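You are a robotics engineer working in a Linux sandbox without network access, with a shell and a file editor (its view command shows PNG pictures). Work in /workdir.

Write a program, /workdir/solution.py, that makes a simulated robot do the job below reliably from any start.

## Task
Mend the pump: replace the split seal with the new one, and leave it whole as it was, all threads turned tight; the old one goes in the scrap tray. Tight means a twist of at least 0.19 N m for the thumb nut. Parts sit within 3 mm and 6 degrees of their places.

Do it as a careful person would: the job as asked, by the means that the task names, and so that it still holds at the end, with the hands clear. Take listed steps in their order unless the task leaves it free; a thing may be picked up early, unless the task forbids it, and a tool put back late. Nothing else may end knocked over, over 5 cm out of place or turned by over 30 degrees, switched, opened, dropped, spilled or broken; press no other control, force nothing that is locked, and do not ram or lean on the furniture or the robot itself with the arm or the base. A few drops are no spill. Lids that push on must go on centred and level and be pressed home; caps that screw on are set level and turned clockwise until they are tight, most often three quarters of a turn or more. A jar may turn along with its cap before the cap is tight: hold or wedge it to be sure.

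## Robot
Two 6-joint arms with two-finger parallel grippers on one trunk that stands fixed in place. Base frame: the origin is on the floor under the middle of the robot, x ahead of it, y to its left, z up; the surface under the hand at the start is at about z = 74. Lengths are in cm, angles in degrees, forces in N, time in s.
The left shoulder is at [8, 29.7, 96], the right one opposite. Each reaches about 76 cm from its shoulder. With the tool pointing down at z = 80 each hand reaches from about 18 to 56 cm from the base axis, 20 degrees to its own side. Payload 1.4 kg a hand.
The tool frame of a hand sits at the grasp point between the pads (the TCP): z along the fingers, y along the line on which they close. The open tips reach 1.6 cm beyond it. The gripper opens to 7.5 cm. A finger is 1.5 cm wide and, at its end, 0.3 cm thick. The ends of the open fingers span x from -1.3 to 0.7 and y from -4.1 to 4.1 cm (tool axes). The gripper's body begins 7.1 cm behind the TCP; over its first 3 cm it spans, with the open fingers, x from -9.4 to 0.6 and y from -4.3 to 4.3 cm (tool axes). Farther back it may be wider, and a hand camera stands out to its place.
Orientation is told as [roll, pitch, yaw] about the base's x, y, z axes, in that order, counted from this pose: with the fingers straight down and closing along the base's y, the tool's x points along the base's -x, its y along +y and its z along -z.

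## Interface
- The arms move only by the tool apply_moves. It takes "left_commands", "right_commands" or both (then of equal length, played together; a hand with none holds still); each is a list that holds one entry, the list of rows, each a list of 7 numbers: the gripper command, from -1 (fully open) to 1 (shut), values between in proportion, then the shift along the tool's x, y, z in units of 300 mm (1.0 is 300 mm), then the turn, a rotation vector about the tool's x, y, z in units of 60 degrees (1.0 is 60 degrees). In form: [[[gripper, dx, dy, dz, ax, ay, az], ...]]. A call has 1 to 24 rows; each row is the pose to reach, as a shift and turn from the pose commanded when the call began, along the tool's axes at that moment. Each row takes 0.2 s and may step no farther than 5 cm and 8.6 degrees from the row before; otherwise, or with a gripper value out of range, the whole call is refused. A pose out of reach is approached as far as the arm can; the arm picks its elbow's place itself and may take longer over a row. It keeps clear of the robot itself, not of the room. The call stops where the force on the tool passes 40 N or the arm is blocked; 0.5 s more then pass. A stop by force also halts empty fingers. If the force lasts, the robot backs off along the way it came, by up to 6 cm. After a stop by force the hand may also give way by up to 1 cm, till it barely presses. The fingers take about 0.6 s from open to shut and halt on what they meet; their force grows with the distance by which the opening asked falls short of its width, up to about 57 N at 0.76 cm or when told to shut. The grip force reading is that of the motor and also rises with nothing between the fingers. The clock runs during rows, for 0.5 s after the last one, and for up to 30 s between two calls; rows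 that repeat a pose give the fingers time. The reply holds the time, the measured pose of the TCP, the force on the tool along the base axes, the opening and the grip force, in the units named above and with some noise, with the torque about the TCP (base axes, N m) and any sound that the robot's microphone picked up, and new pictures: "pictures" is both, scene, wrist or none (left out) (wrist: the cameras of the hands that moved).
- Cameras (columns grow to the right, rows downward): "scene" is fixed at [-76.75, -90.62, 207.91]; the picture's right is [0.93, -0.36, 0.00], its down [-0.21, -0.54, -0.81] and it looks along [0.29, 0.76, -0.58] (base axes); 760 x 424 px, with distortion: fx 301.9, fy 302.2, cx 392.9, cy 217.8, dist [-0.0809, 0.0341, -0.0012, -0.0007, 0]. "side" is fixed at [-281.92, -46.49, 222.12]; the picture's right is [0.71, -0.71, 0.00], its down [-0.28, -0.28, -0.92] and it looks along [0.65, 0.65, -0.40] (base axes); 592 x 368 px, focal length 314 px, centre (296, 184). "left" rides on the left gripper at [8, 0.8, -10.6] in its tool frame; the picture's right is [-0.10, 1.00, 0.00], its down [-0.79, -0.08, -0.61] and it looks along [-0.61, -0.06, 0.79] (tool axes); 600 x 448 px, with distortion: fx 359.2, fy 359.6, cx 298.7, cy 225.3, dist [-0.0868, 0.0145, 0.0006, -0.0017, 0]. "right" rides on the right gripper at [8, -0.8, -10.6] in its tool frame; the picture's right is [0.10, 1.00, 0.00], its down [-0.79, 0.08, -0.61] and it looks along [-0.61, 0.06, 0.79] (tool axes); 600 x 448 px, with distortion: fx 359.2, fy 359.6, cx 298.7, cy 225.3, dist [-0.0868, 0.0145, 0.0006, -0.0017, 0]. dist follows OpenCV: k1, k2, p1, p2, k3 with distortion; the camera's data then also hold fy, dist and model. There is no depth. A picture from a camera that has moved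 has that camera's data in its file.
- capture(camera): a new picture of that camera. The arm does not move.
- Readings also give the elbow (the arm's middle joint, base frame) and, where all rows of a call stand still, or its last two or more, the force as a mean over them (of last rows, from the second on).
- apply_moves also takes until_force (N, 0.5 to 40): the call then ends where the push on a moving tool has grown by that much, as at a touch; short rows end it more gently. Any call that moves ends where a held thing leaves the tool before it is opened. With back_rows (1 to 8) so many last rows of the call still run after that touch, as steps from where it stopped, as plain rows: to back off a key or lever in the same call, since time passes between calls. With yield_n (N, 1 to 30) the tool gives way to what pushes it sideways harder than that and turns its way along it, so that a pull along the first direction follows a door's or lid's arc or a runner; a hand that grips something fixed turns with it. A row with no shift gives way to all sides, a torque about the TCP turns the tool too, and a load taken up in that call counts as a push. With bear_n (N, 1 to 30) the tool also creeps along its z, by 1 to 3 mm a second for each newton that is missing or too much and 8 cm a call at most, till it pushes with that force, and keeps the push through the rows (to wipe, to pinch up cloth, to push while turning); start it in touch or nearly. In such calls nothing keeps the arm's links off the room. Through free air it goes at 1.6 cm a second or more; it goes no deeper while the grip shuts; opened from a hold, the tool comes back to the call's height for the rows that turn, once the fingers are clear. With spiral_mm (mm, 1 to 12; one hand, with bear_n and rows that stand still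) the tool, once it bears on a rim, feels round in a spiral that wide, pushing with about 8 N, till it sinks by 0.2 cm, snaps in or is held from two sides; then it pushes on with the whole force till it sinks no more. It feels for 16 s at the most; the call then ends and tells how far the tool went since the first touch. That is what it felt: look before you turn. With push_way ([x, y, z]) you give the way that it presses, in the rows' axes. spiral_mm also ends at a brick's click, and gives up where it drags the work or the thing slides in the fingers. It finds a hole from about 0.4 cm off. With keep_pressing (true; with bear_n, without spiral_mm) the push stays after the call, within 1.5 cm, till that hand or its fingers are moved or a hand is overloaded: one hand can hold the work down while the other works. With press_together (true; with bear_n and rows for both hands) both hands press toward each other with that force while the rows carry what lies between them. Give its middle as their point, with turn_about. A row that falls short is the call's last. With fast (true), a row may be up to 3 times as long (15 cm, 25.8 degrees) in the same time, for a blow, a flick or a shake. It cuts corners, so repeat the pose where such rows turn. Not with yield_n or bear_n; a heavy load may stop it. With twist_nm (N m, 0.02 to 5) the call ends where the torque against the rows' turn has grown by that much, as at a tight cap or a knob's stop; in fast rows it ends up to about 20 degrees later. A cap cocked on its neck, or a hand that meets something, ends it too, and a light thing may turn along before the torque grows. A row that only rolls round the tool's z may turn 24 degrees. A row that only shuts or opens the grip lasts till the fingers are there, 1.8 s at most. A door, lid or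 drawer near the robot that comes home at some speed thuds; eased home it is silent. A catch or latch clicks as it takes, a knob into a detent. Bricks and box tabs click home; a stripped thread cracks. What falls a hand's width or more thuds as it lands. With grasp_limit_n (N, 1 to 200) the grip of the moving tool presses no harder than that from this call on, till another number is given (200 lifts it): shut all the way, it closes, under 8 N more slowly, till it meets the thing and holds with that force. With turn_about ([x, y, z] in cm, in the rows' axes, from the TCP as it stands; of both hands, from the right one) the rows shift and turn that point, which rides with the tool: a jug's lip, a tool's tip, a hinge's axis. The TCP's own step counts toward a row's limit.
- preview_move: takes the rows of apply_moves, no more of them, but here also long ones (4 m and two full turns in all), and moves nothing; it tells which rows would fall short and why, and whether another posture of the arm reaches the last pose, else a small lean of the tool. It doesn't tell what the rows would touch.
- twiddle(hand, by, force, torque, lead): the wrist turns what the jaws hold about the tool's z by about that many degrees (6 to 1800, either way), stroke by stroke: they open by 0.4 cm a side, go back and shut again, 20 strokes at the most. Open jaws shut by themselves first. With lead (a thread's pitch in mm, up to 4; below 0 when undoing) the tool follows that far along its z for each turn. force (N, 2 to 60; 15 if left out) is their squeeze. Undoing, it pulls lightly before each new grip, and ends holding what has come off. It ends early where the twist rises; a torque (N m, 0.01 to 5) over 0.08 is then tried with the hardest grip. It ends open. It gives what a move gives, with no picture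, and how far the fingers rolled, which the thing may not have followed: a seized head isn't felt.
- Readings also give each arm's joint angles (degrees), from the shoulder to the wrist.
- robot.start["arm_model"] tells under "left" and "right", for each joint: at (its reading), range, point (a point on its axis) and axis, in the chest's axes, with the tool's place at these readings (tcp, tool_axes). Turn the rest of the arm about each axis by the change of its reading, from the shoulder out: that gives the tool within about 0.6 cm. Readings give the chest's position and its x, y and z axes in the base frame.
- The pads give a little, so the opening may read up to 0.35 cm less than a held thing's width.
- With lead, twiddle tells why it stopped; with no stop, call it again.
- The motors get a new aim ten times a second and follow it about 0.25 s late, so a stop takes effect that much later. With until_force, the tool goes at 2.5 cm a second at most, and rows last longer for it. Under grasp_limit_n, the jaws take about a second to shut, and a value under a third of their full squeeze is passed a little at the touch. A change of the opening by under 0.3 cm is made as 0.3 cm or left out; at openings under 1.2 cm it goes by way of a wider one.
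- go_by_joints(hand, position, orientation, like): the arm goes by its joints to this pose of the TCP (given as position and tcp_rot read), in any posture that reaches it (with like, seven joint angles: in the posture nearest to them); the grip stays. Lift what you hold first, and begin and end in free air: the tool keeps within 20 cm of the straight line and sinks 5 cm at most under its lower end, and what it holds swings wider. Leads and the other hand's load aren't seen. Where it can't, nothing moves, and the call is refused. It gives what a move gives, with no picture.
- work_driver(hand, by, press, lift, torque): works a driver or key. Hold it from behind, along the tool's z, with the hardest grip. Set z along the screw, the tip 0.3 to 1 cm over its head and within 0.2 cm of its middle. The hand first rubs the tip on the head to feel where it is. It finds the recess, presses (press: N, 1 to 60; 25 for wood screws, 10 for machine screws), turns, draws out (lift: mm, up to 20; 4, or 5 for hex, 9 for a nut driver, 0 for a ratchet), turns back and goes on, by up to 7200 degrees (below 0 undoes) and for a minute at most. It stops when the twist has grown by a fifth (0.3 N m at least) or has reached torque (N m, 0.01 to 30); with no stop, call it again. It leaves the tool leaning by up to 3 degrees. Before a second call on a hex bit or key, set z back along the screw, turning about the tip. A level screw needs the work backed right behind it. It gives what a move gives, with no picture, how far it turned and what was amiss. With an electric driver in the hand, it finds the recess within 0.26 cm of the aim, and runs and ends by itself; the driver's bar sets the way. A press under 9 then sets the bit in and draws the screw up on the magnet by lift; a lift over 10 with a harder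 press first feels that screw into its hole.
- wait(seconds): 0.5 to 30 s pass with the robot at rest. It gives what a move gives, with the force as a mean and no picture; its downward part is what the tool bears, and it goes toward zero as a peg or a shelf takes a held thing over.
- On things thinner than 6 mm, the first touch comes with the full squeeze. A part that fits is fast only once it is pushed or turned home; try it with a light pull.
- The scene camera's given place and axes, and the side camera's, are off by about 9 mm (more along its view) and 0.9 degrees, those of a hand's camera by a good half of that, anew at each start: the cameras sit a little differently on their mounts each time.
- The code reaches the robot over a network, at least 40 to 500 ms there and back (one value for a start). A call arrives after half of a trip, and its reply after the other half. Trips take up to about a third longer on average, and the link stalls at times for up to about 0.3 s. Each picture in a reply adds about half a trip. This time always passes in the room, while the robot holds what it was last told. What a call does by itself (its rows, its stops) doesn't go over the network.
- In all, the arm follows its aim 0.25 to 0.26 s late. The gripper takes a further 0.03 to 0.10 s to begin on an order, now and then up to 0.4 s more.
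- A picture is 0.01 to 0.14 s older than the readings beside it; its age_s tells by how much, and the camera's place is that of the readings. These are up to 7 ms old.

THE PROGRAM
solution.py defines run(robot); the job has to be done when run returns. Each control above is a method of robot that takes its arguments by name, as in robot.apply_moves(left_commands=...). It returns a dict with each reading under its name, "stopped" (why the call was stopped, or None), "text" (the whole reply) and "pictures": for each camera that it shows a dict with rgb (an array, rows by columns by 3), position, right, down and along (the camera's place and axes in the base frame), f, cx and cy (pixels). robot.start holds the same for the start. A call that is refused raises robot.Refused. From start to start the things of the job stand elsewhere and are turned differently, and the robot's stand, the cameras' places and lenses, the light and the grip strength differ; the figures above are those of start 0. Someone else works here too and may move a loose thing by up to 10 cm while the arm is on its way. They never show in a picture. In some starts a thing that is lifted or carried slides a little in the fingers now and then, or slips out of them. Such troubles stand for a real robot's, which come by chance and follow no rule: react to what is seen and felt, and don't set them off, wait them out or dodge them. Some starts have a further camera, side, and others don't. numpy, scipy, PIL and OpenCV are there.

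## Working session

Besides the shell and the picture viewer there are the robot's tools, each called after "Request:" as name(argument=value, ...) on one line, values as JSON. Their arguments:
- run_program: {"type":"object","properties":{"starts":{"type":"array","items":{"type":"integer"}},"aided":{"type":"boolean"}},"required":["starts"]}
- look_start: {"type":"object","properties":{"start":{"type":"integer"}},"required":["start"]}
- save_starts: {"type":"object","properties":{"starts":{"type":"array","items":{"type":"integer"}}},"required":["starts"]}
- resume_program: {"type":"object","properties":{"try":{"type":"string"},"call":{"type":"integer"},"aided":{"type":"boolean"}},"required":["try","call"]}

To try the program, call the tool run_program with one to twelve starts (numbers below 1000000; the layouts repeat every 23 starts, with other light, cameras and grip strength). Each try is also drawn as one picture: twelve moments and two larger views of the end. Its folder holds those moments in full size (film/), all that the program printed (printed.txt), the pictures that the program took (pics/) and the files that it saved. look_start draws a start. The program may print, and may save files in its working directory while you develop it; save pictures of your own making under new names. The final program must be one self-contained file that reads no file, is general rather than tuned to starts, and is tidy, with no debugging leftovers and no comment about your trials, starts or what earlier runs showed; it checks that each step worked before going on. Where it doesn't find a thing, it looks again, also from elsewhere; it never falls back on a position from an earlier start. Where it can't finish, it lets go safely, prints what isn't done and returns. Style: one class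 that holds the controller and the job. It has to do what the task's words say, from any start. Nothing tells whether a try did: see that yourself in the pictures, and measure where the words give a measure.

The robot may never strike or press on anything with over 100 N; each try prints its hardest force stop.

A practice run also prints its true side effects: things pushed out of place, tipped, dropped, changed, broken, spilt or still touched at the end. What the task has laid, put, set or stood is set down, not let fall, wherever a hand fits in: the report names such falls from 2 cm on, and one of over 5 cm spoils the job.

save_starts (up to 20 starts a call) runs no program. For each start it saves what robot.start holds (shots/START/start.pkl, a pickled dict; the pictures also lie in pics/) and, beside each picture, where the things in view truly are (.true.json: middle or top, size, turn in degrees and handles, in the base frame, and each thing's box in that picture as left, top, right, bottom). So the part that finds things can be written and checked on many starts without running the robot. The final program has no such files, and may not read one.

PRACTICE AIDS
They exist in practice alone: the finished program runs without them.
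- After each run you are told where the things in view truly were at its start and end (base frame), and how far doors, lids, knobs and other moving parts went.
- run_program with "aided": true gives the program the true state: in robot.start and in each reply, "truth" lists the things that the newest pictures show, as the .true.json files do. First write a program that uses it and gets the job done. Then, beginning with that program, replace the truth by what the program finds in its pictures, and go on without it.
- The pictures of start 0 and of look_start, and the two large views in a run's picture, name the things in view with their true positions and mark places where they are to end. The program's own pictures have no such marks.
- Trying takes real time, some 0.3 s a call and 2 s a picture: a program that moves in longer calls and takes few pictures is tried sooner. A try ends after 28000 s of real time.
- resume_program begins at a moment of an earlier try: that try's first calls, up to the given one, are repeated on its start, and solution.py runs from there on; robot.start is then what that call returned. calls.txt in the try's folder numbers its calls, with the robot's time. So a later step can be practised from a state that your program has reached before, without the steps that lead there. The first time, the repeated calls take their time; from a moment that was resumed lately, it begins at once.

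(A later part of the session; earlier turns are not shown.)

```bash
cd /workdir && cat dev/p2_ctl.py
```

```text
# ---------------------------------------------------------------- the job

WORKPLACE = (41.0, 12.0, 74.8)  # where the search for the pump begins, at the height of the board
BOARD = np.array([16.0, 34.0])  # from the pump to the board's edges; the leaflet rises behind the far one
OPEN = 7.5
PITCH, THREAD = 0.125, 0.75  # a nut's rise in one turn, and until it is free
TIGHT = 0.38  # N m as read, of which about 0.05 is the wrist's friction
STROKE = 1.8  # how far the piston may rise before the cylinder comes along
SPIGOT_TOP, ROD_TOP = 5.0, 15.4
TILT = 20  # of the fingers from the vertical, so that the gripper's body clears the pump
SEAL_HOLD = 4.85  # the opening that holds a seal and leaves it nearly round
ASKEW = 15  # a seal that leans more than this lies across the spigot
SEAL_TILT, SEAL_Y = 22.5, -0.5  # with this tilt and the pads this far ahead the hand passes both studs
PAD = np.array([-0.1, 0, 0.95])  # the middle of the pads' ends, in the tool frame
TIP = np.array([0.55, 0, 1.58])  # the fingers' lowest corner
ELBOW_UP = np.array([0, 30, 90, 50, 90, 0.0])


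class Setback(Exception):
    """A step went wrong in a way that another attempt may mend."""


def make_part(name, shape, seat=(0, 0, 0), width=0.0, pad=0.0, spot=(0, 0), weight=0.0, colour=None, place='pump'):
    """A part that is width wide where the pads take it, pad above its foot, and is laid aside near spot.

    Its place is 'pump' (seated), 'loose' (on the pump, not seated), 'hand', 'board', 'tray' or None (unknown).
    """
    return Record(name=name, shape=shape, seat=frame(seat), pose=frame(seat), width=width, pad=pad, spot=spot,
                  weight=weight, colour=colour, place=place)


def waypoint(angles, opening=None, push=0.0):
    """Joint angles, the jaws' opening, and an upward force through the pads (N)."""
    return Record(angles=angles, opening=opening, push=push)


def grasp_at(point, yaw, tilt=TILT):
    return frame(point, attitude(yaw, tilt)) @ frame(-PAD)


class PumpMender:
    """Drives the arms, keeps track of where the hands and the parts are, and mends the pump."""

    def __init__(self, robot):
        self.robot, self.readings = robot, robot.start
        self.arms = {name: self.make_arm(name) for name in ('left', 'right')}
        self.arm = self.arms['right']
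        self.bench, self.jolts = frame(WORKPLACE), 0
        self.nuts = [make_part(f'{name} nut', NUT, (0, side * STUD_Y, 12.6), 2.6, 1.1, (-9, 24 + 3 * side))
                     for name, side in (('left', 1), ('right', -1))]
        self.yoke = make_part('yoke', YOKE, (0, 0, 11.6), 3.3, 1.0, (1, 17), 0.4)
        self.barrel = make_part('cylinder', BARREL, (0, 0, 4.2), 1.2, 10.1, (-8, 13), 2.8)
        self.old_seal = make_part('old seal', SEAL, (0, 0, 3.2), 5.1, 0.95, (-10, -8), colour='orange')
        self.new_seal = make_part('new seal', SEAL, (0, 0, 3.2), 5.1, 0.95, (-2, -14), colour='blue', place=None)
        self.tray = make_part('scrap tray', TRAY, colour='red', place=None)
        self.parts = [*self.nuts, self.yoke, self.barrel, self.old_seal, self.new_seal, self.tray]

    def make_arm(self, name):
        model, chest = self.readings['arm_model'][name], np.array(self.readings['chest position'])
        axes = np.array(model['axis'])[JOINTS]
        tool = frame(chest + model['tcp'], Rotation.from_matrix(np.transpose(model['tool_axes'])).as_matrix())
        chain = Record(at=np.array(model['at'])[JOINTS], range=np.array(model['range'])[JOINTS], tool=tool,
                       points=chest + np.array(model['point'])[JOINTS], axes=axes / norm(axes, axis=1)[:, None])
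        chain.range[2, 0] = 20  # the elbow is kept bent
        arm = Record(name=name, chain=chain, angles=chain.at, load=np.zeros(6), doubt=np.full(6, 0.2), travel=0.0,
                     sightings=[], opening=OPEN, held=None, grip=None, match=0.0, burden=0.0)
        self.update(arm)
        arm.command = arm.angles
        arm.given_mount = arm.mount = inv(arm.read) @ picture_pose(self.readings['pictures'][name])
        return arm

    # ------------------------------------------------------------ where the hand is

    def update(self, arm):
        """Takes in the newest readings of an arm."""
        roll, pitch, yaw = self.readings[f'{arm.name}_tcp_rot']
        read = frame(self.readings[f'{arm.name}_position'], attitude(yaw, -pitch, roll))
        angles, _ = inverse(arm.chain, read, np.array(self.readings[f'{arm.name}_joint angles'])[JOINTS], -20)
        arm.travel += norm(angles - arm.angles)
        arm.read, arm.angles, arm.width = read, angles, self.readings[f'{arm.name}_gripper_width']

    def error_sources(self, arm, angles):
        """How each lasting error (bench, joint zeros, camera mount) at its usual size shifts the tool."""
        tool, jacobian = forward(arm.chain, angles)
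        return np.hstack([lever(tool[:3, 3] - self.bench[:3, 3]) * (1, 1, 0.5, 0.2, 0.2, 2),
                          jacobian * (0.5, 0.7, 0.7, 2, 2, 2), 0.4 * lever((0, 0, 0), tool[:3, :3])[:, 3:]])

    def error(self, arm, angles):
        """The step from the read to the true tool pose and its covariance, in the base frame.

        It is a regression on the sightings of the pump, in which near postures and recent ones count most.
        The pump stands loose, so each jolt may have slid it a little, and the bench frame with it.
        """
        older = sorted(arm.sightings[:-2], key=lambda s: norm(s.angles - angles) + 0.01 * (arm.travel - s.travel))
        known = arm.sightings[-2:] + older[:12]
        jolts = np.array([self.jolts, *(s.jolts for s in known)])
        postures = np.array([angles, *(s.angles for s in known)])
        travels = np.array([arm.travel + norm(angles - arm.angles), *(s.travel for s in known)])
        sources = np.vstack([self.error_sources(arm, angles), *(s.sources for s in known)])
        near = np.exp(-0.5 * (norm(postures[:, None] - postures, axis=2) / 25) ** 2)
        recent = np.exp(-np.abs(travels[:, None] - travels) / 8)
        slides = sources[:, [0, 1, 5]] * (0.06, 0.06, 0.3)
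        cov = (sources @ sources.T + slides @ slides.T * np.kron(np.minimum.outer(jolts, jolts), np.ones((6, 6)))
               + np.kron(near, spread(0.12, 0.12, 0.12, 0.35, 0.35, 0.35))
               + np.kron(recent, spread(0.05, 0.05, 0.05, 0.15, 0.15, 0.15)))
        if not known:
            return np.zeros(6), cov
        gain = np.linalg.solve(cov[6:, 6:] + block_diag(*(s.noise for s in known)), cov[6:, :6]).T
        return gain @ np.concatenate([s.step for s in known]), cov[:6, :6] - gain @ cov[6:, :6]

    def tool(self):
        """The true pose of the working hand."""
        return inv(self.bench) @ nudged(self.arm.read, self.error(self.arm, self.arm.angles)[0])

    def pad(self):
        return carry(self.tool(), PAD)

    def held_pose(self):
        return self.tool() @ self.arm.grip

    def aim(self, goal, exact=True):
        """The joint angles that have to be read for the hand to truly be at goal."""
        arm, goal = self.arm, self.bench @ goal
        angles, _ = inverse(arm.chain, goal, ELBOW_UP, 1.5)
        angles, miss = inverse(arm.chain, nudged(goal, -self.error(arm, angles)[0]), angles, 1.5)
        if norm(miss[:3]) > 0.6 and exact or norm(miss[:3]) > 3 or norm(miss[3:]) > (8 if exact else 25):
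            raise Setback('a pose is out of reach')
        return angles

    def reaches(self, goal, arm=None):
        arm, goal = arm or self.arm, self.bench @ goal
        angles, miss = inverse(arm.chain, goal, ELBOW_UP, 5)
        if norm(miss) < 10:
            angles, miss = inverse(arm.chain, nudged(goal, -self.error(arm, angles)[0]), angles, 5)
        off_trunk = norm(carry(goal, [(8, 0, -10.6), (-4.4, 0, -22)])[:, :2], axis=1).min()  # camera and wrist
        return norm(miss) < 0.1 and 28 < angles[2] < 137 and off_trunk > 26

    def bearing(self, point, arm=None):
        """The heading from an arm's shoulder to a point."""
        x, y = point[:2] - carry(inv(self.bench), (arm or self.arm).chain.points[0])[:2]
        return np.degrees(np.arctan2(y, x))

    # ------------------------------------------------------------ moving

    def follow(self, path, touching=False, **options):
        """Plays a path of waypoints with the working arm and tells whether it got through.

        A joint stays put until its command is a dead band away from it, so the command leads each joint by
        that much the way it is to go. The joints are springs, so a push is made by leading them further.
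        """
        arm, longest = self.arm, (14, 25) if options.get('fast') else (4.8, 8.4)
        target = arm.angles + arm.load
        lead, run, rows = np.zeros(6), np.zeros(6), []
        last = start = forward(arm.chain, arm.command)[0]
        for point in path:
            tool, jacobian = forward(arm.chain, point.angles)
            rise = (lever(tool[:3, :3] @ PAD) @ jacobian)[2]
            arm.load = np.degrees(rise) / 100 * (point.push + arm.burden) / STIFFNESS
            change, target = point.angles + arm.load - target, point.angles + arm.load
            run = np.where(np.abs(change) > 0.02, np.where(run * change > 0, run, 0) + change, run)
            lead = np.clip(lead + 14 * change, -1, 1)
            arm.command = np.clip(target + lead * dead_band(arm.chain, point.angles), *arm.chain.range.T)
            arm.opening = arm.opening if point.opening is None else point.opening
            step = gap(forward(arm.chain, arm.command)[0], last)
            count = 1 + int(max(norm(step[:3]) / longest[0], norm(step[3:]) / longest[1]))
            for _ in range(count):
                last = nudged(last, step / count)
                rows.append((last, arm.opening))
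        before = arm.angles
        for first in range(0, len(rows), 24):
            shifts = [(gap(inv(start) @ pose, np.eye(4)), opening) for pose, opening in rows[first:first + 24]]
            if not self.send([[1 - 2 * opening / OPEN, *(shift / (30, 30, 30, 60, 60, 60)).round(6).tolist()]
                              for shift, opening in shifts], options):
                return False
            start = rows[first:first + 24][-1][0]
        arm.doubt = arm.doubt + 3e-4 * norm(arm.angles - before)
        if not touching:
            self.learn_sag(run)
        return True

    def send(self, rows, options):
        """Makes one call. An early end is a setback, unless the fingers merely came off what they had touched."""
        arm = self.arm
        try:
            self.readings = self.robot.apply_moves(**{f'{arm.name}_commands': [rows]}, pictures='none', **options)
            reason = self.readings['stopped'] or 'out of reach' in self.readings['text'] and 'a pose was out of reach'
        except self.robot.Refused as refusal:
            reason = f'a move was refused: {refusal}'
        self.update(arm)
        if reason:
            arm.command, arm.load, arm.doubt = arm.angles, np.zeros(6), np.ones(6)
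            self.jolts += 4
        if arm.held and arm.width < 0.75 * arm.held.width:
            self.lose_held()
        if reason and (arm.held or 'left the tool' not in reason):
            raise Setback(reason)
        return not reason

    def lose_held(self):
        arm, part = self.arm, self.arm.held
        part.pose, part.place, arm.held, arm.burden = self.held_pose(), None, None, 0.0
        raise Setback(f'the {part.name} slipped out of the fingers')

    def learn_sag(self, run):
        """In free air a joint that has just run far lies a dead band behind its command; the rest is sag."""
        arm = self.arm
        band, sliding = dead_band(arm.chain, arm.angles), np.abs(run) > 1
        slack, gain = arm.command - arm.load - arm.angles, sliding * arm.doubt / (arm.doubt + 0.04)
        slack = slack - gain * (slack - np.sign(run) * band)
        arm.command = arm.angles + arm.load + np.clip(slack, -band - 0.5, band + 0.5)
        arm.doubt = (1 - gain) * arm.doubt

    def move(self, *goals, pace=3.0, touching=False, **how):
        """Goes through the goals in straight lines, by pace cm a row; all but the last may be missed a little."""
        chain, path, angles = self.arm.chain, [], self.arm.angles
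        for goal in goals:
            last, end = forward(chain, angles)[0], forward(chain, self.aim(goal, goal is goals[-1]))[0]
            step = 2 * gap(between(last, end, 0.5), last)
            count = 1 + int(max(norm(step[:3]) / pace, norm(step[3:]) / min(7, 5 * pace)))
            for k in range(1, count + 1):
                angles, _ = inverse(chain, between(last, end, k / count), angles, 1.5)
                path.append(waypoint(angles, **how))
        if not self.follow(path + path[-1:], touching):
            self.move(goals[-1], pace=pace, touching=touching, **how)

    def rise(self, height, pace=1.5, touching=False):
        """Lifts the hand straight up, or as nearly as it reaches."""
        angles = self.aim(raised(self.tool(), height), False)
        read = forward(self.arm.chain, angles)[0]
        self.move(inv(self.bench) @ nudged(read, self.error(self.arm, angles)[0]), pace=pace, touching=touching)

    def press(self, goal, force):
        """Pushes down on what the hand touches at goal."""
        self.follow([waypoint(self.aim(goal), push=-force)] * 3, touching=True)

    def flow(self, point):
        """How each joint shifts a point of the tool and turns the tool, for a degree."""
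        tool, jacobian = forward(self.arm.chain, self.arm.angles)
        return lever((0, 0, 0), self.bench[:3, :3].T) @ lever(tool[:3, :3] @ point) @ jacobian

    def by_shoulder(self, rise, point=PAD):
        """Joint angles that raise a point of the tool. One joint alone follows a known arc, whatever its friction."""
        return self.arm.angles + np.eye(6)[1] * rise / self.flow(point)[2, 1]

    def by_wrist(self, shift, turn=0.0, point=PAD):
        """Joint angles that shift a point of the tool sideways and turn it. The wrist makes the finest steps."""
        return self.arm.angles + np.r_[0, 0, 0, np.linalg.solve(self.flow(point)[[0, 1, 5], 3:], np.r_[shift, turn])]

    def trim(self, angles):
        """Makes a fine step in free air; what the joints miss it by is put down to sag."""
        self.follow([waypoint(angles)] * 2, touching=True)
        self.arm.command = self.arm.command - np.clip(0.5 * (angles - self.arm.angles), -0.3, 0.3)

    def set_jaws(self, opening):
        self.follow([waypoint(self.arm.angles, opening)] * 2, touching=True)

    def travel(self, goal, **how):
        """Goes to a pose over whatever stands in the way."""
        here, arm = self.tool(), self.arm
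        points = hand_points(max(arm.width, how.get('opening', 0)))
        if arm.held:
            points = np.vstack([points, carry(arm.grip, footprint(arm.held.shape))])
        step = 2 * gap(between(here, goal, 0.5), here)
        if norm(step[:2]) < 1.2 and norm(step[3:]) < 8:
            return self.move(goal, pace=2, **how)
        shares = np.linspace(0, 1, 3 + int(norm(step[:2]) + norm(step[3:]) / 4))[1:-1]
        obstacles = BLOCK + self.shapes('pump', 'loose', 'board')
        top = max(here[2, 3], goal[2, 3])
        for height in [None, *np.arange(top, top + 20, 1.5)]:
            start, end = (pose if height is None else raised(pose, height - pose[2, 3]) for pose in (here, goal))
            swept = np.vstack([carry(between(start, end, share), points) for share in shares])
            if min(clearance(swept, solid) for solid in obstacles) > 1.5:
                break
        return self.move(*([] if height is None else [start, end]), goal, pace=4, **how)

    def park(self):
        """Lifts the working hand and draws it back to its own side."""
        side = 1 if self.arm.name == 'left' else -1
        self.travel(inv(self.bench) @ frame((27, 37 * side, 99), attitude(0, 10)))

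    def use(self, arm):
        if arm is not self.arm:
            self.park()
            self.arm = arm
            self.find_pump()

    # ------------------------------------------------------------ seeing

    def shapes(self, *places, but=None):
        return [solid for part in self.parts if part.place in places and part is not but
                for solid in placed(part.shape, part.pose)]

    def shape_of(self, part):
        """A part's shape; the jaws narrow a seal along its y."""
        squashed = part is self.arm.held and part.shape is SEAL and self.arm.width < 5.02
        return placed(SEAL, np.diag([1, self.arm.width / 5.2, 1, 1])) if squashed else part.shape

    def held_shape(self):
        return placed(self.shape_of(self.arm.held), self.held_pose()) if self.arm.held else []

    def others(self, part):
        """Everything that may hide a part."""
        held = [] if part is self.arm.held else self.held_shape()
        return BLOCK + self.shapes('pump', 'loose', 'board', but=part) + held

    def snapshot(self):
        """Takes a picture. The first good one with open jaws tells where the camera sits on the hand."""
        arm = self.arm
        view = make_view(self.robot.capture(camera=arm.name)['pictures'][arm.name])
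        if arm.mount is arm.given_mount:
            mount, quality = fit_mount(view, arm.given_mount, arm.width)
            arm.mount = mount if quality > 0.7 else arm.mount
        mask_hand(view, arm.mount, arm.width)
        view.pose = self.tool() @ arm.mount
        return view

    def look(self, at_pump=False):
        """Takes a picture and, where it shows the pump, learns from it where the hand truly is."""
        view = self.snapshot()
        if self.register(view) or not at_pump:
            return view
        self.jolts += 10
        if not self.register(view, 6):
            # Under load the arm bends and the pump tips, which holds for this picture only.
            fit = self.fit_shape(view, BLOCK + self.shapes('pump'), np.eye(4), spread(0.4, 0.4, 0.3, 2, 2, 2),
                                 self.shapes('loose', 'board') + self.held_shape())
            self.note('strained', np.r_[gap(fit.pose, np.eye(4)), fit.quality])
            if fit.quality < 0.35:
                raise Setback('the pump is not where it was')
            view.pose = inv(fit.pose) @ view.pose
        return view

    def register(self, view, doubt=2):
        """Fits the pump's model to a picture and keeps the result as a sighting."""
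        arm, tool = self.arm, self.bench @ self.tool()
        shape, others = BLOCK + self.shapes('pump'), self.shapes('loose', 'board') + self.held_shape()
        prior = doubt * self.error(arm, arm.angles)[1]
        fit = fit_edges(view, lambda eye: seen_edges(shape, eye, others),
                        lambda step: inv(nudged(tool, step) @ arm.mount) @ self.bench, prior)
        if fit.count < 150 or fit.quality < 0.38:
            return False
        noise = inv(inv(fit.cov) - 0.99 * inv(prior))
        step = gap(nudged(tool, noise @ inv(fit.cov) @ fit.step), arm.read)
        arm.sightings.append(Record(angles=arm.angles, travel=arm.travel, jolts=self.jolts, step=step, noise=noise,
                                    sources=self.error_sources(arm, arm.angles)))
        view.pose = self.tool() @ arm.mount
        return True

    def fit_shape(self, view, shape, pose, prior, others=(), face=None):
        """Fits a shape near pose; the fit gets the pose found. face is the colour of a seal's upper face."""
        def trust(step):
            if face is None:
                return 1.0
            points = carry(nudged(pose, step) @ shape[0].at, contour(2.2, 1.0)[:, :3])
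            for solid in others:
                points = points[~hidden(points, view.pose[:3, 3], solid)]
            return min(1.0, colour_share(view, face, points) / 0.8)

        near = placed(others, inv(pose))
        fit = fit_edges(view, lambda eye: seen_edges(shape, eye, near),
                        lambda step: inv(view.pose) @ nudged(pose, step), prior, trust)
        fit.pose = nudged(pose, fit.step)
        return fit

    def fit_part(self, view, part, pose, prior):
        face = part.colour if part.shape is SEAL else None
        return self.fit_shape(view, self.shape_of(part), pose, prior, self.others(part), face)

    def with_stroke(self, rise):
        """How the cylinder hangs below the hand if the held piston has risen that far in it."""
        grip = self.arm.grip
        return grip @ frame((0, 0, carry(inv(grip), PAD)[2] - self.barrel.pad - rise))

    def look_at_held(self, at_pump=False):
        """Looks how the held part sits in the fingers and returns its pose."""
        def fit_near(grip, *sigmas):
            pose = tool @ grip
            about_pads = lever(pose[:3, 3] - carry(tool, PAD), tool[:3, :3])
            return self.fit_part(view, part, pose, about_pads @ spread(*sigmas) @ about_pads.T)

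        view, arm, part = self.look(at_pump), self.arm, self.arm.held
        tool = view.pose @ inv(arm.mount)
        fit = fit_near(arm.grip, 0.12, 0.08, 0.12, 1.5, 2.5, 1.5)
        if part is self.barrel:
            fit = max(fit, *(fit_near(self.with_stroke(rise), 0.12, 0.08, 0.25, 1.5, 2.5, 1.5)
                             for rise in np.linspace(0, STROKE, 4)), key=lambda fit: fit.quality)
        if fit.quality < arm.match - 0.08:
            for turn in (0, -20, 20, -40, 40) if part.shape is SEAL else (0, -15, 15):
                other = fit_near(frame(PAD, rot((0, turn, 0))) @ frame(-PAD) @ arm.grip, 0.5, 0.1, 0.5, 2, 7, 2)
                fit = other if other.quality > fit.quality + 0.06 else fit
        if part.shape is SEAL and fit.quality < 0.2:
            self.lose_held()
        if fit.quality > 0.3:
            arm.grip, arm.match = inv(tool) @ fit.pose, (arm.match + fit.quality) / 2
        self.note('held', np.r_[gap(tool @ arm.grip, np.eye(4)), fit.quality])
        return tool @ arm.grip

    def height_on_pump(self, part, height, doubt=0.25):
        """Looks how high a part sits on its stud or spigot, expecting it at about height. A seal may lie cocked."""
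        def merit(fit):
            sunk = is_seal and carry(fit.pose, contour(2.6, 0)[:, :3])[:, 2].min() < part.seat[2, 3] - 0.2
            return fit.quality - 0.15 * sunk

        view, is_seal = self.look(True), part.shape is SEAL
        guess, prior = frame((*part.seat[:2, 3], height)), spread(0.08, 0.08, doubt, *[2 + 3 * is_seal] * 2, 1)
        guesses = [guess]
        if is_seal:
            guesses += [part.seat, *(raised(guess, rise) @ frame(axes=rot((tilt, 0, 0)))
                                     for rise, tilt in ((0, 10), (0, -10), (-0.6, 0), (-0.6, 10), (-0.6, -10)))]
        fit = max((self.fit_part(view, part, pose, prior) for pose in guesses), key=merit)
        self.note(part.name, np.r_[gap(fit.pose, np.eye(4)), fit.quality])
        if fit.quality > 0.35 + 0.1 * is_seal:
            part.pose = fit.pose if is_seal else raised(guess, fit.step[2])
        else:
            part.place = None
            if not self.spot_on_pump(part, view):
                raise Setback(f'the {part.name} is not seen on the pump')
        return part.pose[2, 3]

    def locate(self, part, view, doubt):
        """Looks for a part on the board, about doubt from where it was."""
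        prior = spread(doubt, doubt, min(doubt, 0.4), 0.7, 0.7, 10 * doubt)
        fit = self.fit_part(view, part, part.pose, prior)
        if fit.quality < 0.5:
            fit = max(fit, *(self.fit_part(view, part, raised(part.pose, rise), prior) for rise in (-doubt, doubt)),
                      key=lambda fit: fit.quality)
        self.note('locate ' + part.name, np.r_[gap(fit.pose, np.eye(4)), fit.quality, fit.count])
        if fit.quality < 0.38 or fit.count < 25:
            part.place = None
            raise Setback(f'the {part.name} is not where it was')
        part.pose = frame(fit.pose[:3, 3], rot((0, 0, yaw_of(fit.pose))))

    def views_of(self, point):
        """Takes pictures of a point from several sides, and then of the rest of the board."""
        rest = sorted(np.mgrid[-8:9:16, -24:25:16].reshape(2, -1).T, key=lambda other: norm(other - point[:2]))
        sides = [(point, turn) for turn in (0, -45, 45, -80)] + [(other, turn) for turn in (0, -50) for other in rest]
        for target, turn in sides:
            yaw = self.bearing(target) + turn
            poses = (grasp_at((*target[:2], 22) - back * ahead(yaw), yaw) for back in (11, 17, 23))
            pose = next(filter(self.reaches, poses), None)
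            if pose is not None:
                self.travel(pose, **({} if self.arm.held else {'opening': OPEN}))
                yield self.snapshot()

    def find_pump(self):
        """Looks for the pump and, unless it stands where it stood, sets the bench frame by it."""
        known = any(arm.sightings for arm in self.arms.values())
        shape = BLOCK + self.shapes('pump')
        colour = next((part.colour for part in self.parts if part.colour and part.place == 'pump'), None)
        for count, view in enumerate(self.views_of(np.zeros(2))):
            if self.arm.mount is self.arm.given_mount and count < 3:
                continue
            if known and self.register(view, 5):
                return
            poses = places_by_colour(view, colour, 3.8, (0, -10, 10)) if colour and count < 3 else \
                places_by_edges(view, shape, (0, -12, 12, -24, 24), [])
            fits = [self.fit_shape(view, shape, pose, spread(1, 1, 0.7, 2, 2, 3)) for pose in poses]
            best = max((fit for fit in fits if fit.count > 250), key=lambda fit: fit.quality, default=None)
            self.note('pump', np.r_[gap(best.pose, np.eye(4)), best.quality, best.count] if best else [])
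            if best and best.quality > 0.48:
                shift = frame(carry(best.pose, (0, 0, 4)) * (1, 1, 0), rot((0, 0, yaw_of(best.pose))))
                self.bench = self.bench @ shift
                for part in self.parts:
                    if part.place not in ('pump', 'loose'):
                        part.pose = inv(shift) @ part.pose
                if self.register(view):
                    return
        raise Setback('the pump was not found')

    def find(self, part):
        """Looks for a part, first where it was seen last. What looks like it is checked from another side."""
        for view in self.views_of(part.pose[:2, 3]):
            self.register(view)
            if self.spot_on_pump(part, view):
                return
            if self.spot_on_board(part, view):
                for other in islice(self.views_of(part.pose[:2, 3]), 8):
                    if norm(other.pose[:3, 3] - view.pose[:3, 3]) > 6 and part.place:
                        self.register(other)
                        with suppress(Setback):
                            return self.locate(part, other, 0.8)
                        part.place = 'board'
                part.place = None
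        raise Setback(f'the {part.name} was not found')

    def spot_on_board(self, part, view):
        others = self.others(part)
        yaws = range(0, 180, 12) if part is self.yoke else (0, 30, 60, 90, 120, 150) if part is self.tray else [0]
        poses = places_by_colour(view, part.colour, part.shape[0].ends[1] / 2, yaws) if part.colour else \
            places_by_edges(view, part.shape, yaws, others)
        fits = [self.fit_part(view, part, pose, spread(0.8, 0.8, 0.5, 1, 1, 8)) for pose in poses
                if all(np.abs(pose[:2, 3]) < BOARD + 6) and min(clearance(pose[None, :3, 3], s) for s in others) > 0.8]
        best = max((fit for fit in fits if fit.count > 50), key=lambda fit: fit.quality, default=None)
        self.note('spot ' + part.name, np.r_[gap(best.pose, np.eye(4)), best.quality, best.count] if best else [])
        if best and best.quality > 0.48:
            part.pose, part.place = frame(best.pose[:3, 3], rot((0, 0, yaw_of(best.pose)))), 'board'
        return part.place is not None

    def spot_on_pump(self, part, view):
        """Looks whether a lost part has dropped onto its stud or spigot; a seal may lie askew across the spigot."""
        near = part.shape is SEAL or norm(part.pose[:2, 3] - part.seat[:2, 3]) < 4
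        if part is self.tray or not near or part is self.new_seal and self.old_seal.place in ('pump', 'loose'):
            return False
        fits = [self.fit_part(view, part, raised(part.seat, rise), spread(0.1, 0.1, 0.4, 3, 3, 1))
                for rise in (0, 0.8, 1.6, 2.4)]
        if part.shape is SEAL:
            poses = [frame(aside * ahead(yaw) + (0, 0, 4.9), rot(tilt * ahead(yaw + 90))) @ frame((0, 0, -0.5))
                     for aside, tilt in ((0.2, 20), (0.7, 29), (1.2, 29)) for yaw in range(0, 360, 45)]
            poses += [part.pose] * bool(norm(part.pose[:3, 3] - (0, 0, 4.4)) < 2)
            fits += [self.fit_part(view, part, pose, spread(0.3, 0.3, 0.3, 6, 6, 1)) for pose in poses]
        best = max(fits, key=lambda fit: fit.quality * (fit.count > 60))
        self.note('on pump ' + part.name, np.r_[gap(best.pose, np.eye(4)), best.quality, best.count])
        if best.quality > 0.5 and best.count > 60:
            part.pose, part.place = best.pose, 'loose'
        return part.place is not None
```

```bash
cd /workdir && cat dev/p9_dev.py dev/full.py dev/l.sh dev/pr.sh dev/up.sh dev/mk.sh; ls runs | tail -30
```

```text
# ======================= development only =======================
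import pickle, os, sys, base64, zlib, time, traceback
np.set_printoptions(precision=2, suppress=True, linewidth=200)
_fit_edges = fit_edges
FITS = []; LOG = []
def fit_edges(view, edges_from, place, prior, *a):
    f = _fit_edges(view, edges_from, place, prior, *a)
    pose = place(f.step); E = unmasked(view, pose, edges_from(inv(pose)[:3, 3])) if f.count else []
    if len(E):
        uv, n = project_edges(view, pose, E); f.uv = uv; f.q = match_edges(view, uv, n, 1.)[2]
    FITS.append((view, f))
    return f
def describe(T):
    r = Rotation.from_matrix(T[:3, :3] @ np.diag([-1., 1, -1])).as_euler('xyz', degrees=True)
    return '%s yaw %.1f tilt %.1f roll %.1f' % (T[:3, 3], r[2], -r[1], r[0])
class Proxy:
    def __init__(s, robot): s.r = robot; s.n = 0; s.start = robot.start; s.Refused = robot.Refused; s.truth = robot.start.get('truth')
    def __getattr__(s, k):
        f = getattr(s.r, k)
        def g(*a, **kw):
            s.n += 1; r = f(*a, **kw); s.truth = r.get('truth', s.truth)
            LOG.append((k, kw, {x: v for x, v in r.items() if x not in ('pictures', 'truth', 'text')}))
            if r.get('stopped'): print('   [call %d stopped: %s]' % (s.n, r['stopped']))
            extra = [l for l in r.get('text', '').split('\n') if not l.startswith(('left_', 'right_', 'time_s', 'chest', 'taken', 'left joints allow', 'right joints allow', 'stops so far', 'stopped in'))]
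            if extra: print('   [call %d] %s' % (s.n, ' | '.join(extra)))
            return r
        return g
class Dev(PumpMender):
    VERBOSE = False; PARTS = False; done = 0
    def __init__(self, robot):
        robot = Proxy(robot); self.k = 0; self.views = []; self.reg = ''
        if not globals().get('STATE'):
            super().__init__(robot)
        else:
            self.__dict__.update(pickle.loads(zlib.decompress(base64.b64decode(STATE))))
            self.robot = robot; robot.n = self.calls
            self.old_seal.shape = self.new_seal.shape = SEAL; self.yoke.shape, self.tray.shape = YOKE, TRAY
            for nut in self.nuts: nut.shape = NUT
            self.barrel.shape = BARREL
            if 'left_position' in robot.start: self.readings = robot.start
    def plan(self):
        self.steps = super().plan()[self.done:getattr(self, 'until', None)]
        return self.steps
    def attempt(self, *a):
        self.fails = 0
        r = super().attempt(*a); self.done += 1
        return r
    def advance(self, part, place):
        self.checkpoint(); self.true(); return super().advance(part, place)
    def tighten(self, nut):
        self.checkpoint(); r = super().tighten(nut); print('   turned', r); self.true(); return r
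    def back_off(self):
        self.fails += 1; self.total = getattr(self, 'total', 0) + 1
        if self.fails > 2 or self.total > 7: raise RuntimeError('dev limit')
        self.true(); return super().back_off()
    def checkpoint(self):
        self.calls = self.robot.n
        d = {k: v for k, v in self.__dict__.items() if k not in ('robot', 'views', 'steps', 'until')}
        d['readings'] = {k: v for k, v in d['readings'].items() if k not in ('pictures', 'truth')}
        open('state_%d.txt' % self.calls, 'w').write(base64.b64encode(zlib.compress(pickle.dumps(d))).decode())
    def snapshot(self):
        self.flush(); v = super().snapshot(); self.k += 1; v.k = self.k; self.views.append(v); self.reg = ''
        v.meta = dict(read=self.arm.read, angles=self.arm.angles, width=self.arm.width, call=self.robot.n, arm=self.arm.name, travel=self.arm.travel, mount=self.arm.mount, truth=self.robot.truth, bench=self.bench)
        return v
    def flush(self, log=False):
        for v in self.views:
            fits = [f for w, f in FITS if w.rgb is v.rgb]
            if len(fits) > 3: fits = [f for f in fits if getattr(f, 'show', 0)] + sorted([f for f in fits if not getattr(f, 'show', 0)], key=lambda f: -f.quality * min(f.count, 60))[:1]
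            d = {k: x for k, x in vars(v).items() if k not in ('du', 'dv', 'free', 'rgb')}
            d['png'] = cv2.imencode('.png', v.rgb)[1]; d['fits'] = [(f.uv, f.q, f.quality) for f in fits if hasattr(f, 'uv')]
            pickle.dump(d, open('v%03d.pkl' % v.k, 'wb'))
        self.views = []; FITS.clear(); sys.stdout.flush()
        if log: pickle.dump(({x: v for x, v in self.robot.start.items() if x != 'pictures'}, LOG), open('log.pkl', 'wb'))
    def register(self, view, doubt=2):
        view.meta.update(tool0=self.tool(), cov0=self.error(self.arm, self.arm.angles)[1], bench=self.bench, pump=BLOCK + self.shapes('pump'), others=self.shapes('loose', 'board') + self.held_shape())
        ok = super().register(view, doubt); f = FITS[-1][1]; f.show = 1
        view.meta['reg'] = (ok, f.quality, f.count, f.step)
        self.reg = '%s%.2f/%d' % ('r' if ok else 'X', f.quality, f.count)
        if self.VERBOSE or (not ok and f.count >= 150) or norm(f.step[:3]) > .5: print('  v%d reg %s q %.2f n %d step %s' % (view.k, ok, f.quality, f.count, f.step))
        return ok
    def say(self, tag):
        R, h = self.readings, self.arm.name
        print(tag, describe(self.tool()), 'w', R[h + '_gripper_width'], R[h + '_gripper_force'], 'F', R[h + '_contact_force'], 'T', R[h + '_wrist_torque'], 'sl', self.arm.command - self.arm.angles, 't', R['time_s'])
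    def true(self, *names):
        if self.robot.truth: print('     truth', '; '.join('%s %s%s%s' % (t['name'].replace('pump ', '').replace('thumb ', '').replace('valve ', '').replace(' seal', '')[:5], ','.join('%g' % x for x in np.subtract(t['centre'], self.origin()).round(1) + 0), ' y%d' % t.get('yaw', 0) if t['name'][-4:] in ('yoke', 'lock') else '', ' t%d' % t['tilt'] if t.get('tilt') else '') for t in self.robot.truth if any(n in t['name'] for n in names or ('seal', 'nut', 'yoke', 'cyl', 'piston', 'block')) and 'centre' in t))
    def origin(self):
        for t in self.robot.truth or []:
            if t['name'] == 'valve block': self.org = np.array([*t['centre'][:2], 74.8])
        return getattr(self, 'org', np.zeros(3))
    def note(self, tag, values):
        if tag.startswith('>>'): print(tag, 'call', self.robot.n, 't', self.readings['time_s'], self.arm.name)
        else: print('   ', tag, ' '.join('%g' % x for x in np.round(values, 2) + 0), 'Fz', self.readings[self.arm.name + '_contact_force'][2], 'w', self.arm.width, 'v%d' % self.k, self.reg)
def run(robot):
    out = sys.stdout; sys.stdout = open('log.txt', 'w')
    d = Dev(robot)
    try:
        d.mend()
    except Exception:
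        print(traceback.format_exc()); print(traceback.format_exc()[-600:], file=out)
    finally:
        d.true(); d.flush(True); sys.stdout.close(); sys.stdout = out
        print(' | '.join(l.strip()[:70] for l in open('log.txt') if l.startswith(('Setback', 'Not done', 'The pump')))[-500:])
#!/bin/bash
# l.sh RUN 'start pattern' N [truth filter]
awk -v p="$2" '$0~p{f=1} f' /workdir/runs/$1/log.txt | grep -v '^  File\|^    [a-z~]*[.( ~^]*.*\^\|Traceback' | sed 's/ Fz / F/; s/^ *//; s/ (the readings.*//; s/; the commanded.*//' | cut -c1-${W:-170} | head -${3:-60}
#!/bin/bash
for r in "$@"; do echo "== $r"; W=200 /workdir/dev/l.sh $r '>> new seal: [hl]' 2000 | awk '/>> cylinder/{exit} /^>>/{print $1,$4,$6,$8} /^Setb/{print} /^tips/{printf "(%s %s %s %s) ", $2,$3,$4,$5; next} /^new seal/{printf " => xy %s %s z %s rx %s ry %s q %s\n", $3,$4,$5,$6,$7,$9} /^on pump/{print}' | head -${N:-14}; done
#!/bin/bash
# up.sh UNTIL RUN CALL
cd /workdir; (echo "UNTIL = $1"; cat dev/x_upto.py) > dev/x_tmp.py; dev/mk.sh dev/x_tmp.py runs/$2/state_$3.txt
#!/bin/bash
# mk.sh experiment.py [state file]
cd /workdir
{ cat dev/p1_geom.py dev/p2_ctl.py; [ -f dev/p3_job.py ] && cat dev/p3_job.py; cat dev/p9_dev.py; [ -n "$2" ] && echo "STATE = '$(cat $2)'"; cat $1; } > solution.py
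python3 -m py_compile solution.py
036_start1
036_start10
036_start14
036_start15
036_start4
036_start9
037_start1
038_start10
039_start10
040_start10
041_start1
041_start10
041_start15
041_start3
041_start5
041_start7
042_start7
043_start5
044_start5
045_start11
045_start12
045_start13
045_start16
045_start17
045_start6
045_start7
045_start8
046_start11
047_start7
048_start12
```

```bash
cd /workdir && W=150 dev/l.sh 046_start11 '>> new seal' 110 | grep -v '^truth\|^tips'
```

```text
>> new seal: loose -> pump call 221 t 506.1 left
new seal -0.15 -0.02 4.43 -6.81 -10.63 0 0.33 F-1.8 w 3.37 v91 r0.53/265
on pump new seal -0.05 0.13 4.38 -8.29 -21.99 1.37 0.71 116 F-1.8 w 3.37 v91 r0.53/265
new seal 0.02 -0.02 3.89 -12.13 -0.79 -0.06 0.28 F-2.2 w 3.37 v93 r0.48/305
on pump new seal -0.04 0.06 4.36 -8.09 -22 1.35 0.73 113 F-2.2 w 3.37 v93 r0.48/305
new seal -0.01 0 3.83 -12.38 -1.05 -0.09 0.28 F-2.1 w 3.37 v95 r0.55/301
on pump new seal -0.05 0.11 4.35 -8.35 -22.18 1.38 0.75 115 F-2.1 w 3.37 v95 r0.55/301
new seal -0.06 0.03 3.68 -5.49 1.85 0 0.27 F-2.9 w 3.37 v97 r0.53/308
on pump new seal -0.04 0.14 4.37 -8.11 -22.09 1.34 0.73 115 F-2.9 w 3.37 v97 r0.53/308
new seal -0.09 0.02 4.05 6.75 -11.67 0.93 0.36 F-0.8 w 6.97 v98 r0.51/386
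on pump new seal -0.05 0.01 4.31 -8.93 -22.75 1.45 0.66 114 F-0.8 w 6.97 v98 r0.51/386
[call 258 stopped: stopped in row 9 (left hand): the held thing left the tool
v101 reg False q 0.14 n 382 step [-0.02  0.23 -0.05  0.07  0.06 -0.11]
v101 reg False q 0.20 n 385 step [ 0.69  0.71 -0.02  0.07 -0.25  0.63]
strained -0.25 0.33 -0.27 0.39 0.49 -1.36 0.19 F0.9 w 4.28 v101 X0.20/385
Setback: the pump is not where it was.
v102 reg False q 0.29 n 300 step [ 0.54 -0.74  0.18 -0.37 -0.82  2.22]
v103 reg False q 0.33 n 680 step [ 0.66 -0.18  0.1  -0.17 -0.31 -2.33]
pump -1.39 0.72 0.05 -0.14 -0.09 9 0.59 696 F-1.6 w 7.48 v103 X0.33/680
>> new seal: loose -> pump call 265 t 591.3 left
new seal -0.04 0.03 3.99 7.23 2.04 -0.16 0.18 F-1.8 w 3.4 v107 r0.45/293
on pump new seal 0.23 -0.15 4.41 5.47 29.26 1.33 0.7 103 F-1.8 w 3.4 v107 r0.45/293
new seal -0.05 0.02 4.07 2.64 0.17 0 0.23 F-2.1 w 3.4 v109 r0.56/331
on pump new seal 0.18 -0.1 4.47 5.53 28.88 1.36 0.69 105 F-2.1 w 3.4 v109 r0.56/331
new seal -0.03 0.06 4.03 3.26 1.83 -0.15 0.25 F-1.1 w 3.4 v111 r0.59/331
on pump new seal 0.21 0.07 4.5 5.17 28.56 1.29 0.71 103 F-1.1 w 3.4 v111 r0.59/331
new seal -0.03 0.04 4.17 9.67 4.4 -0.35 0.21 F-2.2 w 3.4 v113 r0.57/351
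on pump new seal 0.18 0.01 4.5 4.68 28.61 1.17 0.75 100 F-2.2 w 3.4 v113 r0.57/351
new seal -0.05 0.01 3.97 1.37 1.27 0 0.3 F0.0 w 7.0 v114 r0.52/315
on pump new seal 0.2 0.03 4.43 4.44 28.3 1.12 0.73 110 F0.0 w 7.0 v114 r0.52/315
[call 305 stopped: stopped in row 5 (left hand): the held thing left the tool
left on pump 0 F-1.7 w 4.25 v117 r0.42/341
held 0.75 -0.04 9.63 -19.33 27.6 -88.39 0.59 F-1.7 w 4.25 v118 r0.53/274
>> new seal: hand -> pump call 310 t 691.9 left
sits 35.02 0.52 0.13 0.35 F-0.5 w 4.25 v118 r0.53/274
v119 reg True q 0.49 n 280 step [-0.14  0.37 -0.32 -0.18  0.04 -0.12]
held -1.57 -13.52 2.58 -14.92 -5.78 44.54 0.66 F-0.5 w 4.25 v119 r0.49/280
[call 315 stopped: stopped in row 2 (left hand): the force on the tool passed its limit at 40 N
Setback: stopped in row 2 (left hand): the force on the tool passed its limit at 40 N
held -0.38 -14.84 3.31 -19.45 -8.29 43.49 0.67 F-2.9 w 4.25 v121 r0.57/327
>> new seal: hand -> pump call 318 t 705.4 left
sits 35.93 0.42 0.07 0.38 F-2.9 w 4.25 v121 r0.57/327
held -0.65 -14.65 3.62 -18.84 -8.24 42.79 0.67 F-0.2 w 4.25 v122 r0.52/327
locate new seal -1.49 -13.34 -0.03 -0.28 0.07 43.1 0.87 143 F-0.3 w 6.66 v123 r0.50/333
>> new seal: board -> pump call 325 t 717.6 left
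locate new seal -1.72 -13.67 -0.08 -0.11 -0.19 43.1 0.87 144 F0.6 w 7.28 v124 X0.51/149
locate new seal -1.85 -13.82 -0.05 -0.12 -0.21 43.1 0.87 142 F0.9 w 7.28 v125 X0.51/128
pick 0.2 -0.45 -1.09 F0.9 w 7.28 v125 X0.51/128
locate new seal -1.83 -13.82 -0.08 -0.18 -0.25 43.1 0.85 142 F3.3 w 7.28 v126 X0.49/118
pick 0.35 -0.25 -0.11 F3.3 w 7.28 v126 X0.49/118
locate new seal -1.74 -13.67 -0.05 -0.24 -0.11 43.1 0.84 142 F1.7 w 7.28 v127 X0.59/127
pick -0.07 0.1 -0.16 F1.7 w 7.28 v127 X0.59/127
held -1.68 -13.9 2.45 0.14 -1.02 -131.08 0.9 F-1.0 w 4.9 v128 X0.57/134
>> new seal: hand -> pump call 337 t 739.5 left
sits 19.59 0.32 0.01 1 F-1.0 w 4.9 v128 X0.57/134
held 0 -0.13 15.27 0.03 0.5 -89.8 0.89 F0.6 w 4.9 v129 r0.58/315
sits 19.37 0.29 0.02 1.02 F0.6 w 4.9 v129 r0.58/315
held -0.31 0.02 8.45 0.37 1.14 -89.65 0.8 F1.1 w 4.9 v130 r0.52/321
sits 19.58 0.31 0.01 1.01 F1.1 w 4.9 v130 r0.52/321
held -0.12 0.17 5.59 0.24 0.72 -89.17 0.75 F1.0 w 4.9 v131 r0.49/270
line 0.32 -0.26 0 0.59 F1.0 w 4.9 v131 r0.49/270
held 0.05 0.05 5.63 0.31 0.22 -88.86 0.74 F0.5 w 4.9 v132 r0.45/268
line 0.16 -0.14 0 0.63 F0.5 w 4.9 v132 r0.45/268
held 0.11 0.03 5.65 0.48 0.12 -88.96 0.74 F0.4 w 4.9 v133 r0.46/269
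line 0.1 -0.13 0 0.65 F0.4 w 4.9 v133 r0.46/269
held 0.13 -0.01 5.65 0.45 0.2 -88.9 0.74 F-0.5 w 4.9 v134 r0.47/270
line 0.09 -0.09 0 0.65 F-0.5 w 4.9 v134 r0.47/270
held 0.24 -0.12 5.74 0.51 0.09 -88.94 0.73 F0.0 w 4.9 v135 r0.41/275
line 0.01 0 0 0.74 F0.0 w 4.9 v135 r0.41/275
held 0.17 -0.05 5.04 0.48 0.49 -88.8 0.74 F0.9 w 4.9 v136 r0.42/273
held 0.14 -0.06 5.08 0.3 0.53 -88.75 0.71 F-0.2 w 4.9 v137 r0.48/247
held 0.13 -0.08 5.08 0.29 0.5 -88.79 0.71 F-0.5 w 4.9 v138 r0.48/246
held 0.1 -0.08 4.96 0.4 0.55 -88.81 0.71 F0.8 w 4.9 v139 r0.43/247
held 0.09 -0.04 4.82 -0.31 0.24 -88.78 0.72 F0.5 w 4.9 v140 r0.47/249
held 0.05 0.01 4.67 -3.87 -0.95 -88.89 0.7 F0.8 w 4.9 v141 r0.47/258
held 0.26 -0.2 4.75 -3.98 -1.85 -88.62 0.23 F-0.4 w 4.86 v142 r0.45/269
held 0.11 0.14 4.67 -3.59 -1.03 -88.49 0.22 F0.2 w 4.86 v143 r0.47/258
new seal -0.02 0 4.08 0.55 0.87 0 0.2 F-1.2 w 6.15 v144 r0.45/288
on pump new seal 0.19 -0.09 4.47 -4.66 28.92 -1.13 0.67 105 F-1.2 w 6.15 v144 r0.45/288
>> new seal: loose -> pump call 369 t 782.9 left
new seal 0 -0.02 4.1 -0.47 0.12 0 0.28 F-2.1 w 3.37 v146 r0.55/315
on pump new seal 0.18 0 4.54 -4.71 28.86 -1.14 0.69 108 F-2.1 w 3.37 v146 r0.55/315
```

```bash
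cd /workdir && for r in 041_start1 041_start10 041_start15 041_start3 041_start5 045_start6 045_start11 045_start12 045_start13 045_start16 045_start17 045_start7 045_start8; do echo "== $r"; W=120 dev/l.sh $r '>> new seal: hand' 400 | awk '/^line/{l=$0; n=0; buf=""} /^held/{if(l!=""){buf=buf sprintf("(%s %s %s | %s %s) ",$2,$3,$4,$5,$6)}} /^new seal/{print l; print buf; print; exit}' | cut -c1-220; done
```

```text
== 041_start1
line 0 -0.04 0 0.94 F-0.4 w 4.88 v71 r0.51/287
(0.11 -0.05 5.36 | 0.31 0.46) (-0.05 0.01 4.91 | -0.12 1.16) (-0.05 0.02 4.88 | -0.19 1.13) (-0.04 0.04 4.79 | -0.23 1.12) 
new seal -0.01 0.01 4.71 -0.21 -1.8 0.14 0.77 F-1.2 w 6.16 v76 r0.55/296
== 041_start10
line 0.03 0.07 0 0.88 F-0.3 w 4.84 v88 r0.50/304
(0.02 -0.03 5.15 | -0.57 0.78) (-0.06 0.01 4.9 | 2.8 3.02) (-0.07 0.09 4.94 | 2.85 3.19) (-0.05 0.02 4.9 | 2.69 3.06) (-0.02 0.03 4.89 | 2.62 2.78) 
new seal 0 -0.11 4.86 3.54 -0.22 0.02 0.81 F-1.2 w 6.18 v94 r0.39/297
== 041_start15
line 0.02 0.03 0 0.8 F-0.3 w 4.72 v85 r0.58/269
(0.01 -0.1 5.07 | -0.38 0.31) (0 -0.11 5.07 | -0.36 0.29) (-0.08 -0.1 4.87 | -0.3 0.41) (-0.03 -0.13 4.78 | -0.12 0.83) 
new seal -0.01 -0.16 4.81 1.19 0.31 0 0.8 F-0.6 w 6.24 v90 r0.62/281
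== 041_start3
line -0.06 0.04 0 1.01 F1.0 w 4.86 v87 r0.54/268
(0.04 -0.04 5.05 | 0.81 0.71) (-0.03 0 4.91 | 2.13 2.68) (0.04 0.08 4.99 | 2.36 2.73) (-0.01 0.03 4.91 | 2.31 2.75) (0 0.11 4.9 | 2.54 3.08) 
new seal 0.02 -0.04 4.92 3.02 -0.1 0 0.76 F-0.7 w 6.18 v93 r0.47/300
== 041_start5
line 0.02 -0.03 0 0.87 F0.5 w 4.84 v92 r0.57/244
(0.01 -0.01 5.42 | 0.46 0.71) (-0.14 0.06 5.06 | 3.33 3.01) (-0.1 0.17 5.12 | 1.92 1.42) (-0.1 0.11 4.97 | 1.92 1.24) (-0.06 0.15 4.98 | 2 1.25) 
new seal -0.04 0.05 5.02 1.4 -0.55 0.04 0.76 F-0.9 w 6.16 v98 r0.44/277
== 045_start6
line -0.05 0.02 0 0.82 F-0.4 w 4.86 v74 r0.46/245
(0.07 -0.02 5.15 | -0.27 0.74) (-0.01 0.05 4.99 | -0.24 0.97) (-0.01 0.05 4.98 | -0.15 1.02) (-0.02 0.04 4.97 | -0.15 1.11) 
new seal 0.01 -0.04 4.95 0.4 0.31 -0.02 0.81 F-1.2 w 6.19 v79 r0.50/240
== 045_start11
line 0.02 -0.02 0 1.16 F-1.4 w 4.86 v84 r0.47/295
(0.06 -0.02 5.42 | 0.23 0.88) (-0.1 0.11 5.19 | 0.06 1.18) (-0.22 0.17 5.01 | -0.25 1.18) (-0.21 0.12 5 | 0.35 0.4) 
new seal -0.21 -0.01 4.62 -9 -10.35 -0.83 0.31 F-1.5 w 6.15 v89 r0.44/271
== 045_start12
line 0 0.04 0 0.93 F-0.3 w 4.67 v72 r0.46/299
(0.01 -0.07 5.26 | 0.48 0.89) (-0.03 -0.06 5.09 | 0.35 1.15) (-0.11 -0.14 4.67 | 8.48 6.66) (-0.07 -0.12 4.71 | 10.39 6.55) (-0.07 -0.12 4.64 | 10.37 6.53) 
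new seal -0.05 -0.14 4.81 11.12 -2.74 0.22 0.83 F-0.5 w 6.22 v78 r0.50/291
== 045_start13
line 0.02 0 0 0.69 F0.1 w 4.86 v72 r0.47/236
(0.03 -0.12 5.23 | 0.12 0.29) (-0.06 -0.05 4.91 | 0.53 0.83) (-0.04 0 4.89 | 0.77 0.8) (-0.04 0.04 4.87 | 0.88 0.96) 
new seal -0.04 -0.11 4.8 0.75 -0.72 0 0.78 F0.2 w 6.19 v77 r0.54/253
== 045_start16
line -0.02 -0.07 0 1.02 F-0.3 w 4.86 v72 r0.58/302
(0.09 0.03 5.12 | 0.15 1.15) (-0.04 0.05 4.76 | -1.23 -0.41) (-0.06 -0.04 4.72 | -1.44 -0.83) (-0.03 -0.03 4.72 | -1.28 -1.01) 
new seal 0 -0.01 4.73 -1.85 0.29 0 0.76 F-1.3 w 6.19 v77 r0.58/321
== 045_start17
line 0.07 -0.02 0 1.02 F-0.7 w 4.85 v75 r0.43/271
(-0.03 -0.02 5.25 | 0.27 0.55) (-0.1 0.03 5.07 | 0.12 1.01) (-0.09 0.05 5.03 | 1.46 1.91) (-0.07 0.03 4.98 | 2.01 1.97) (-0.04 0.09 5.04 | 2.25 1.96) 
new seal -0.05 -0.12 4.94 1.98 -0.63 0 0.79 F-1.7 w 6.2 v81 r0.43/266
== 045_start7


new seal -0.02 0 4.09 14.19 -0.94 0.08 0.19 F-0.8 w 4.1 v102 r0.54/371
== 045_start8
line 0.09 0.01 0 1.2 F0.0 w 4.85 v77 r0.50/296
(0.05 -0.07 5.41 | 0.84 0.85) (-0.1 -0.07 5.13 | 0.76 0.95) (-0.09 -0.02 4.97 | 0.42 0.72) (-0.07 -0.03 4.93 | 0.35 0.07) 
new seal -0.02 -0.07 5.01 0.12 -0.66 0 0.77 F-1.7 w 6.18 v82 r0.45/296
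```

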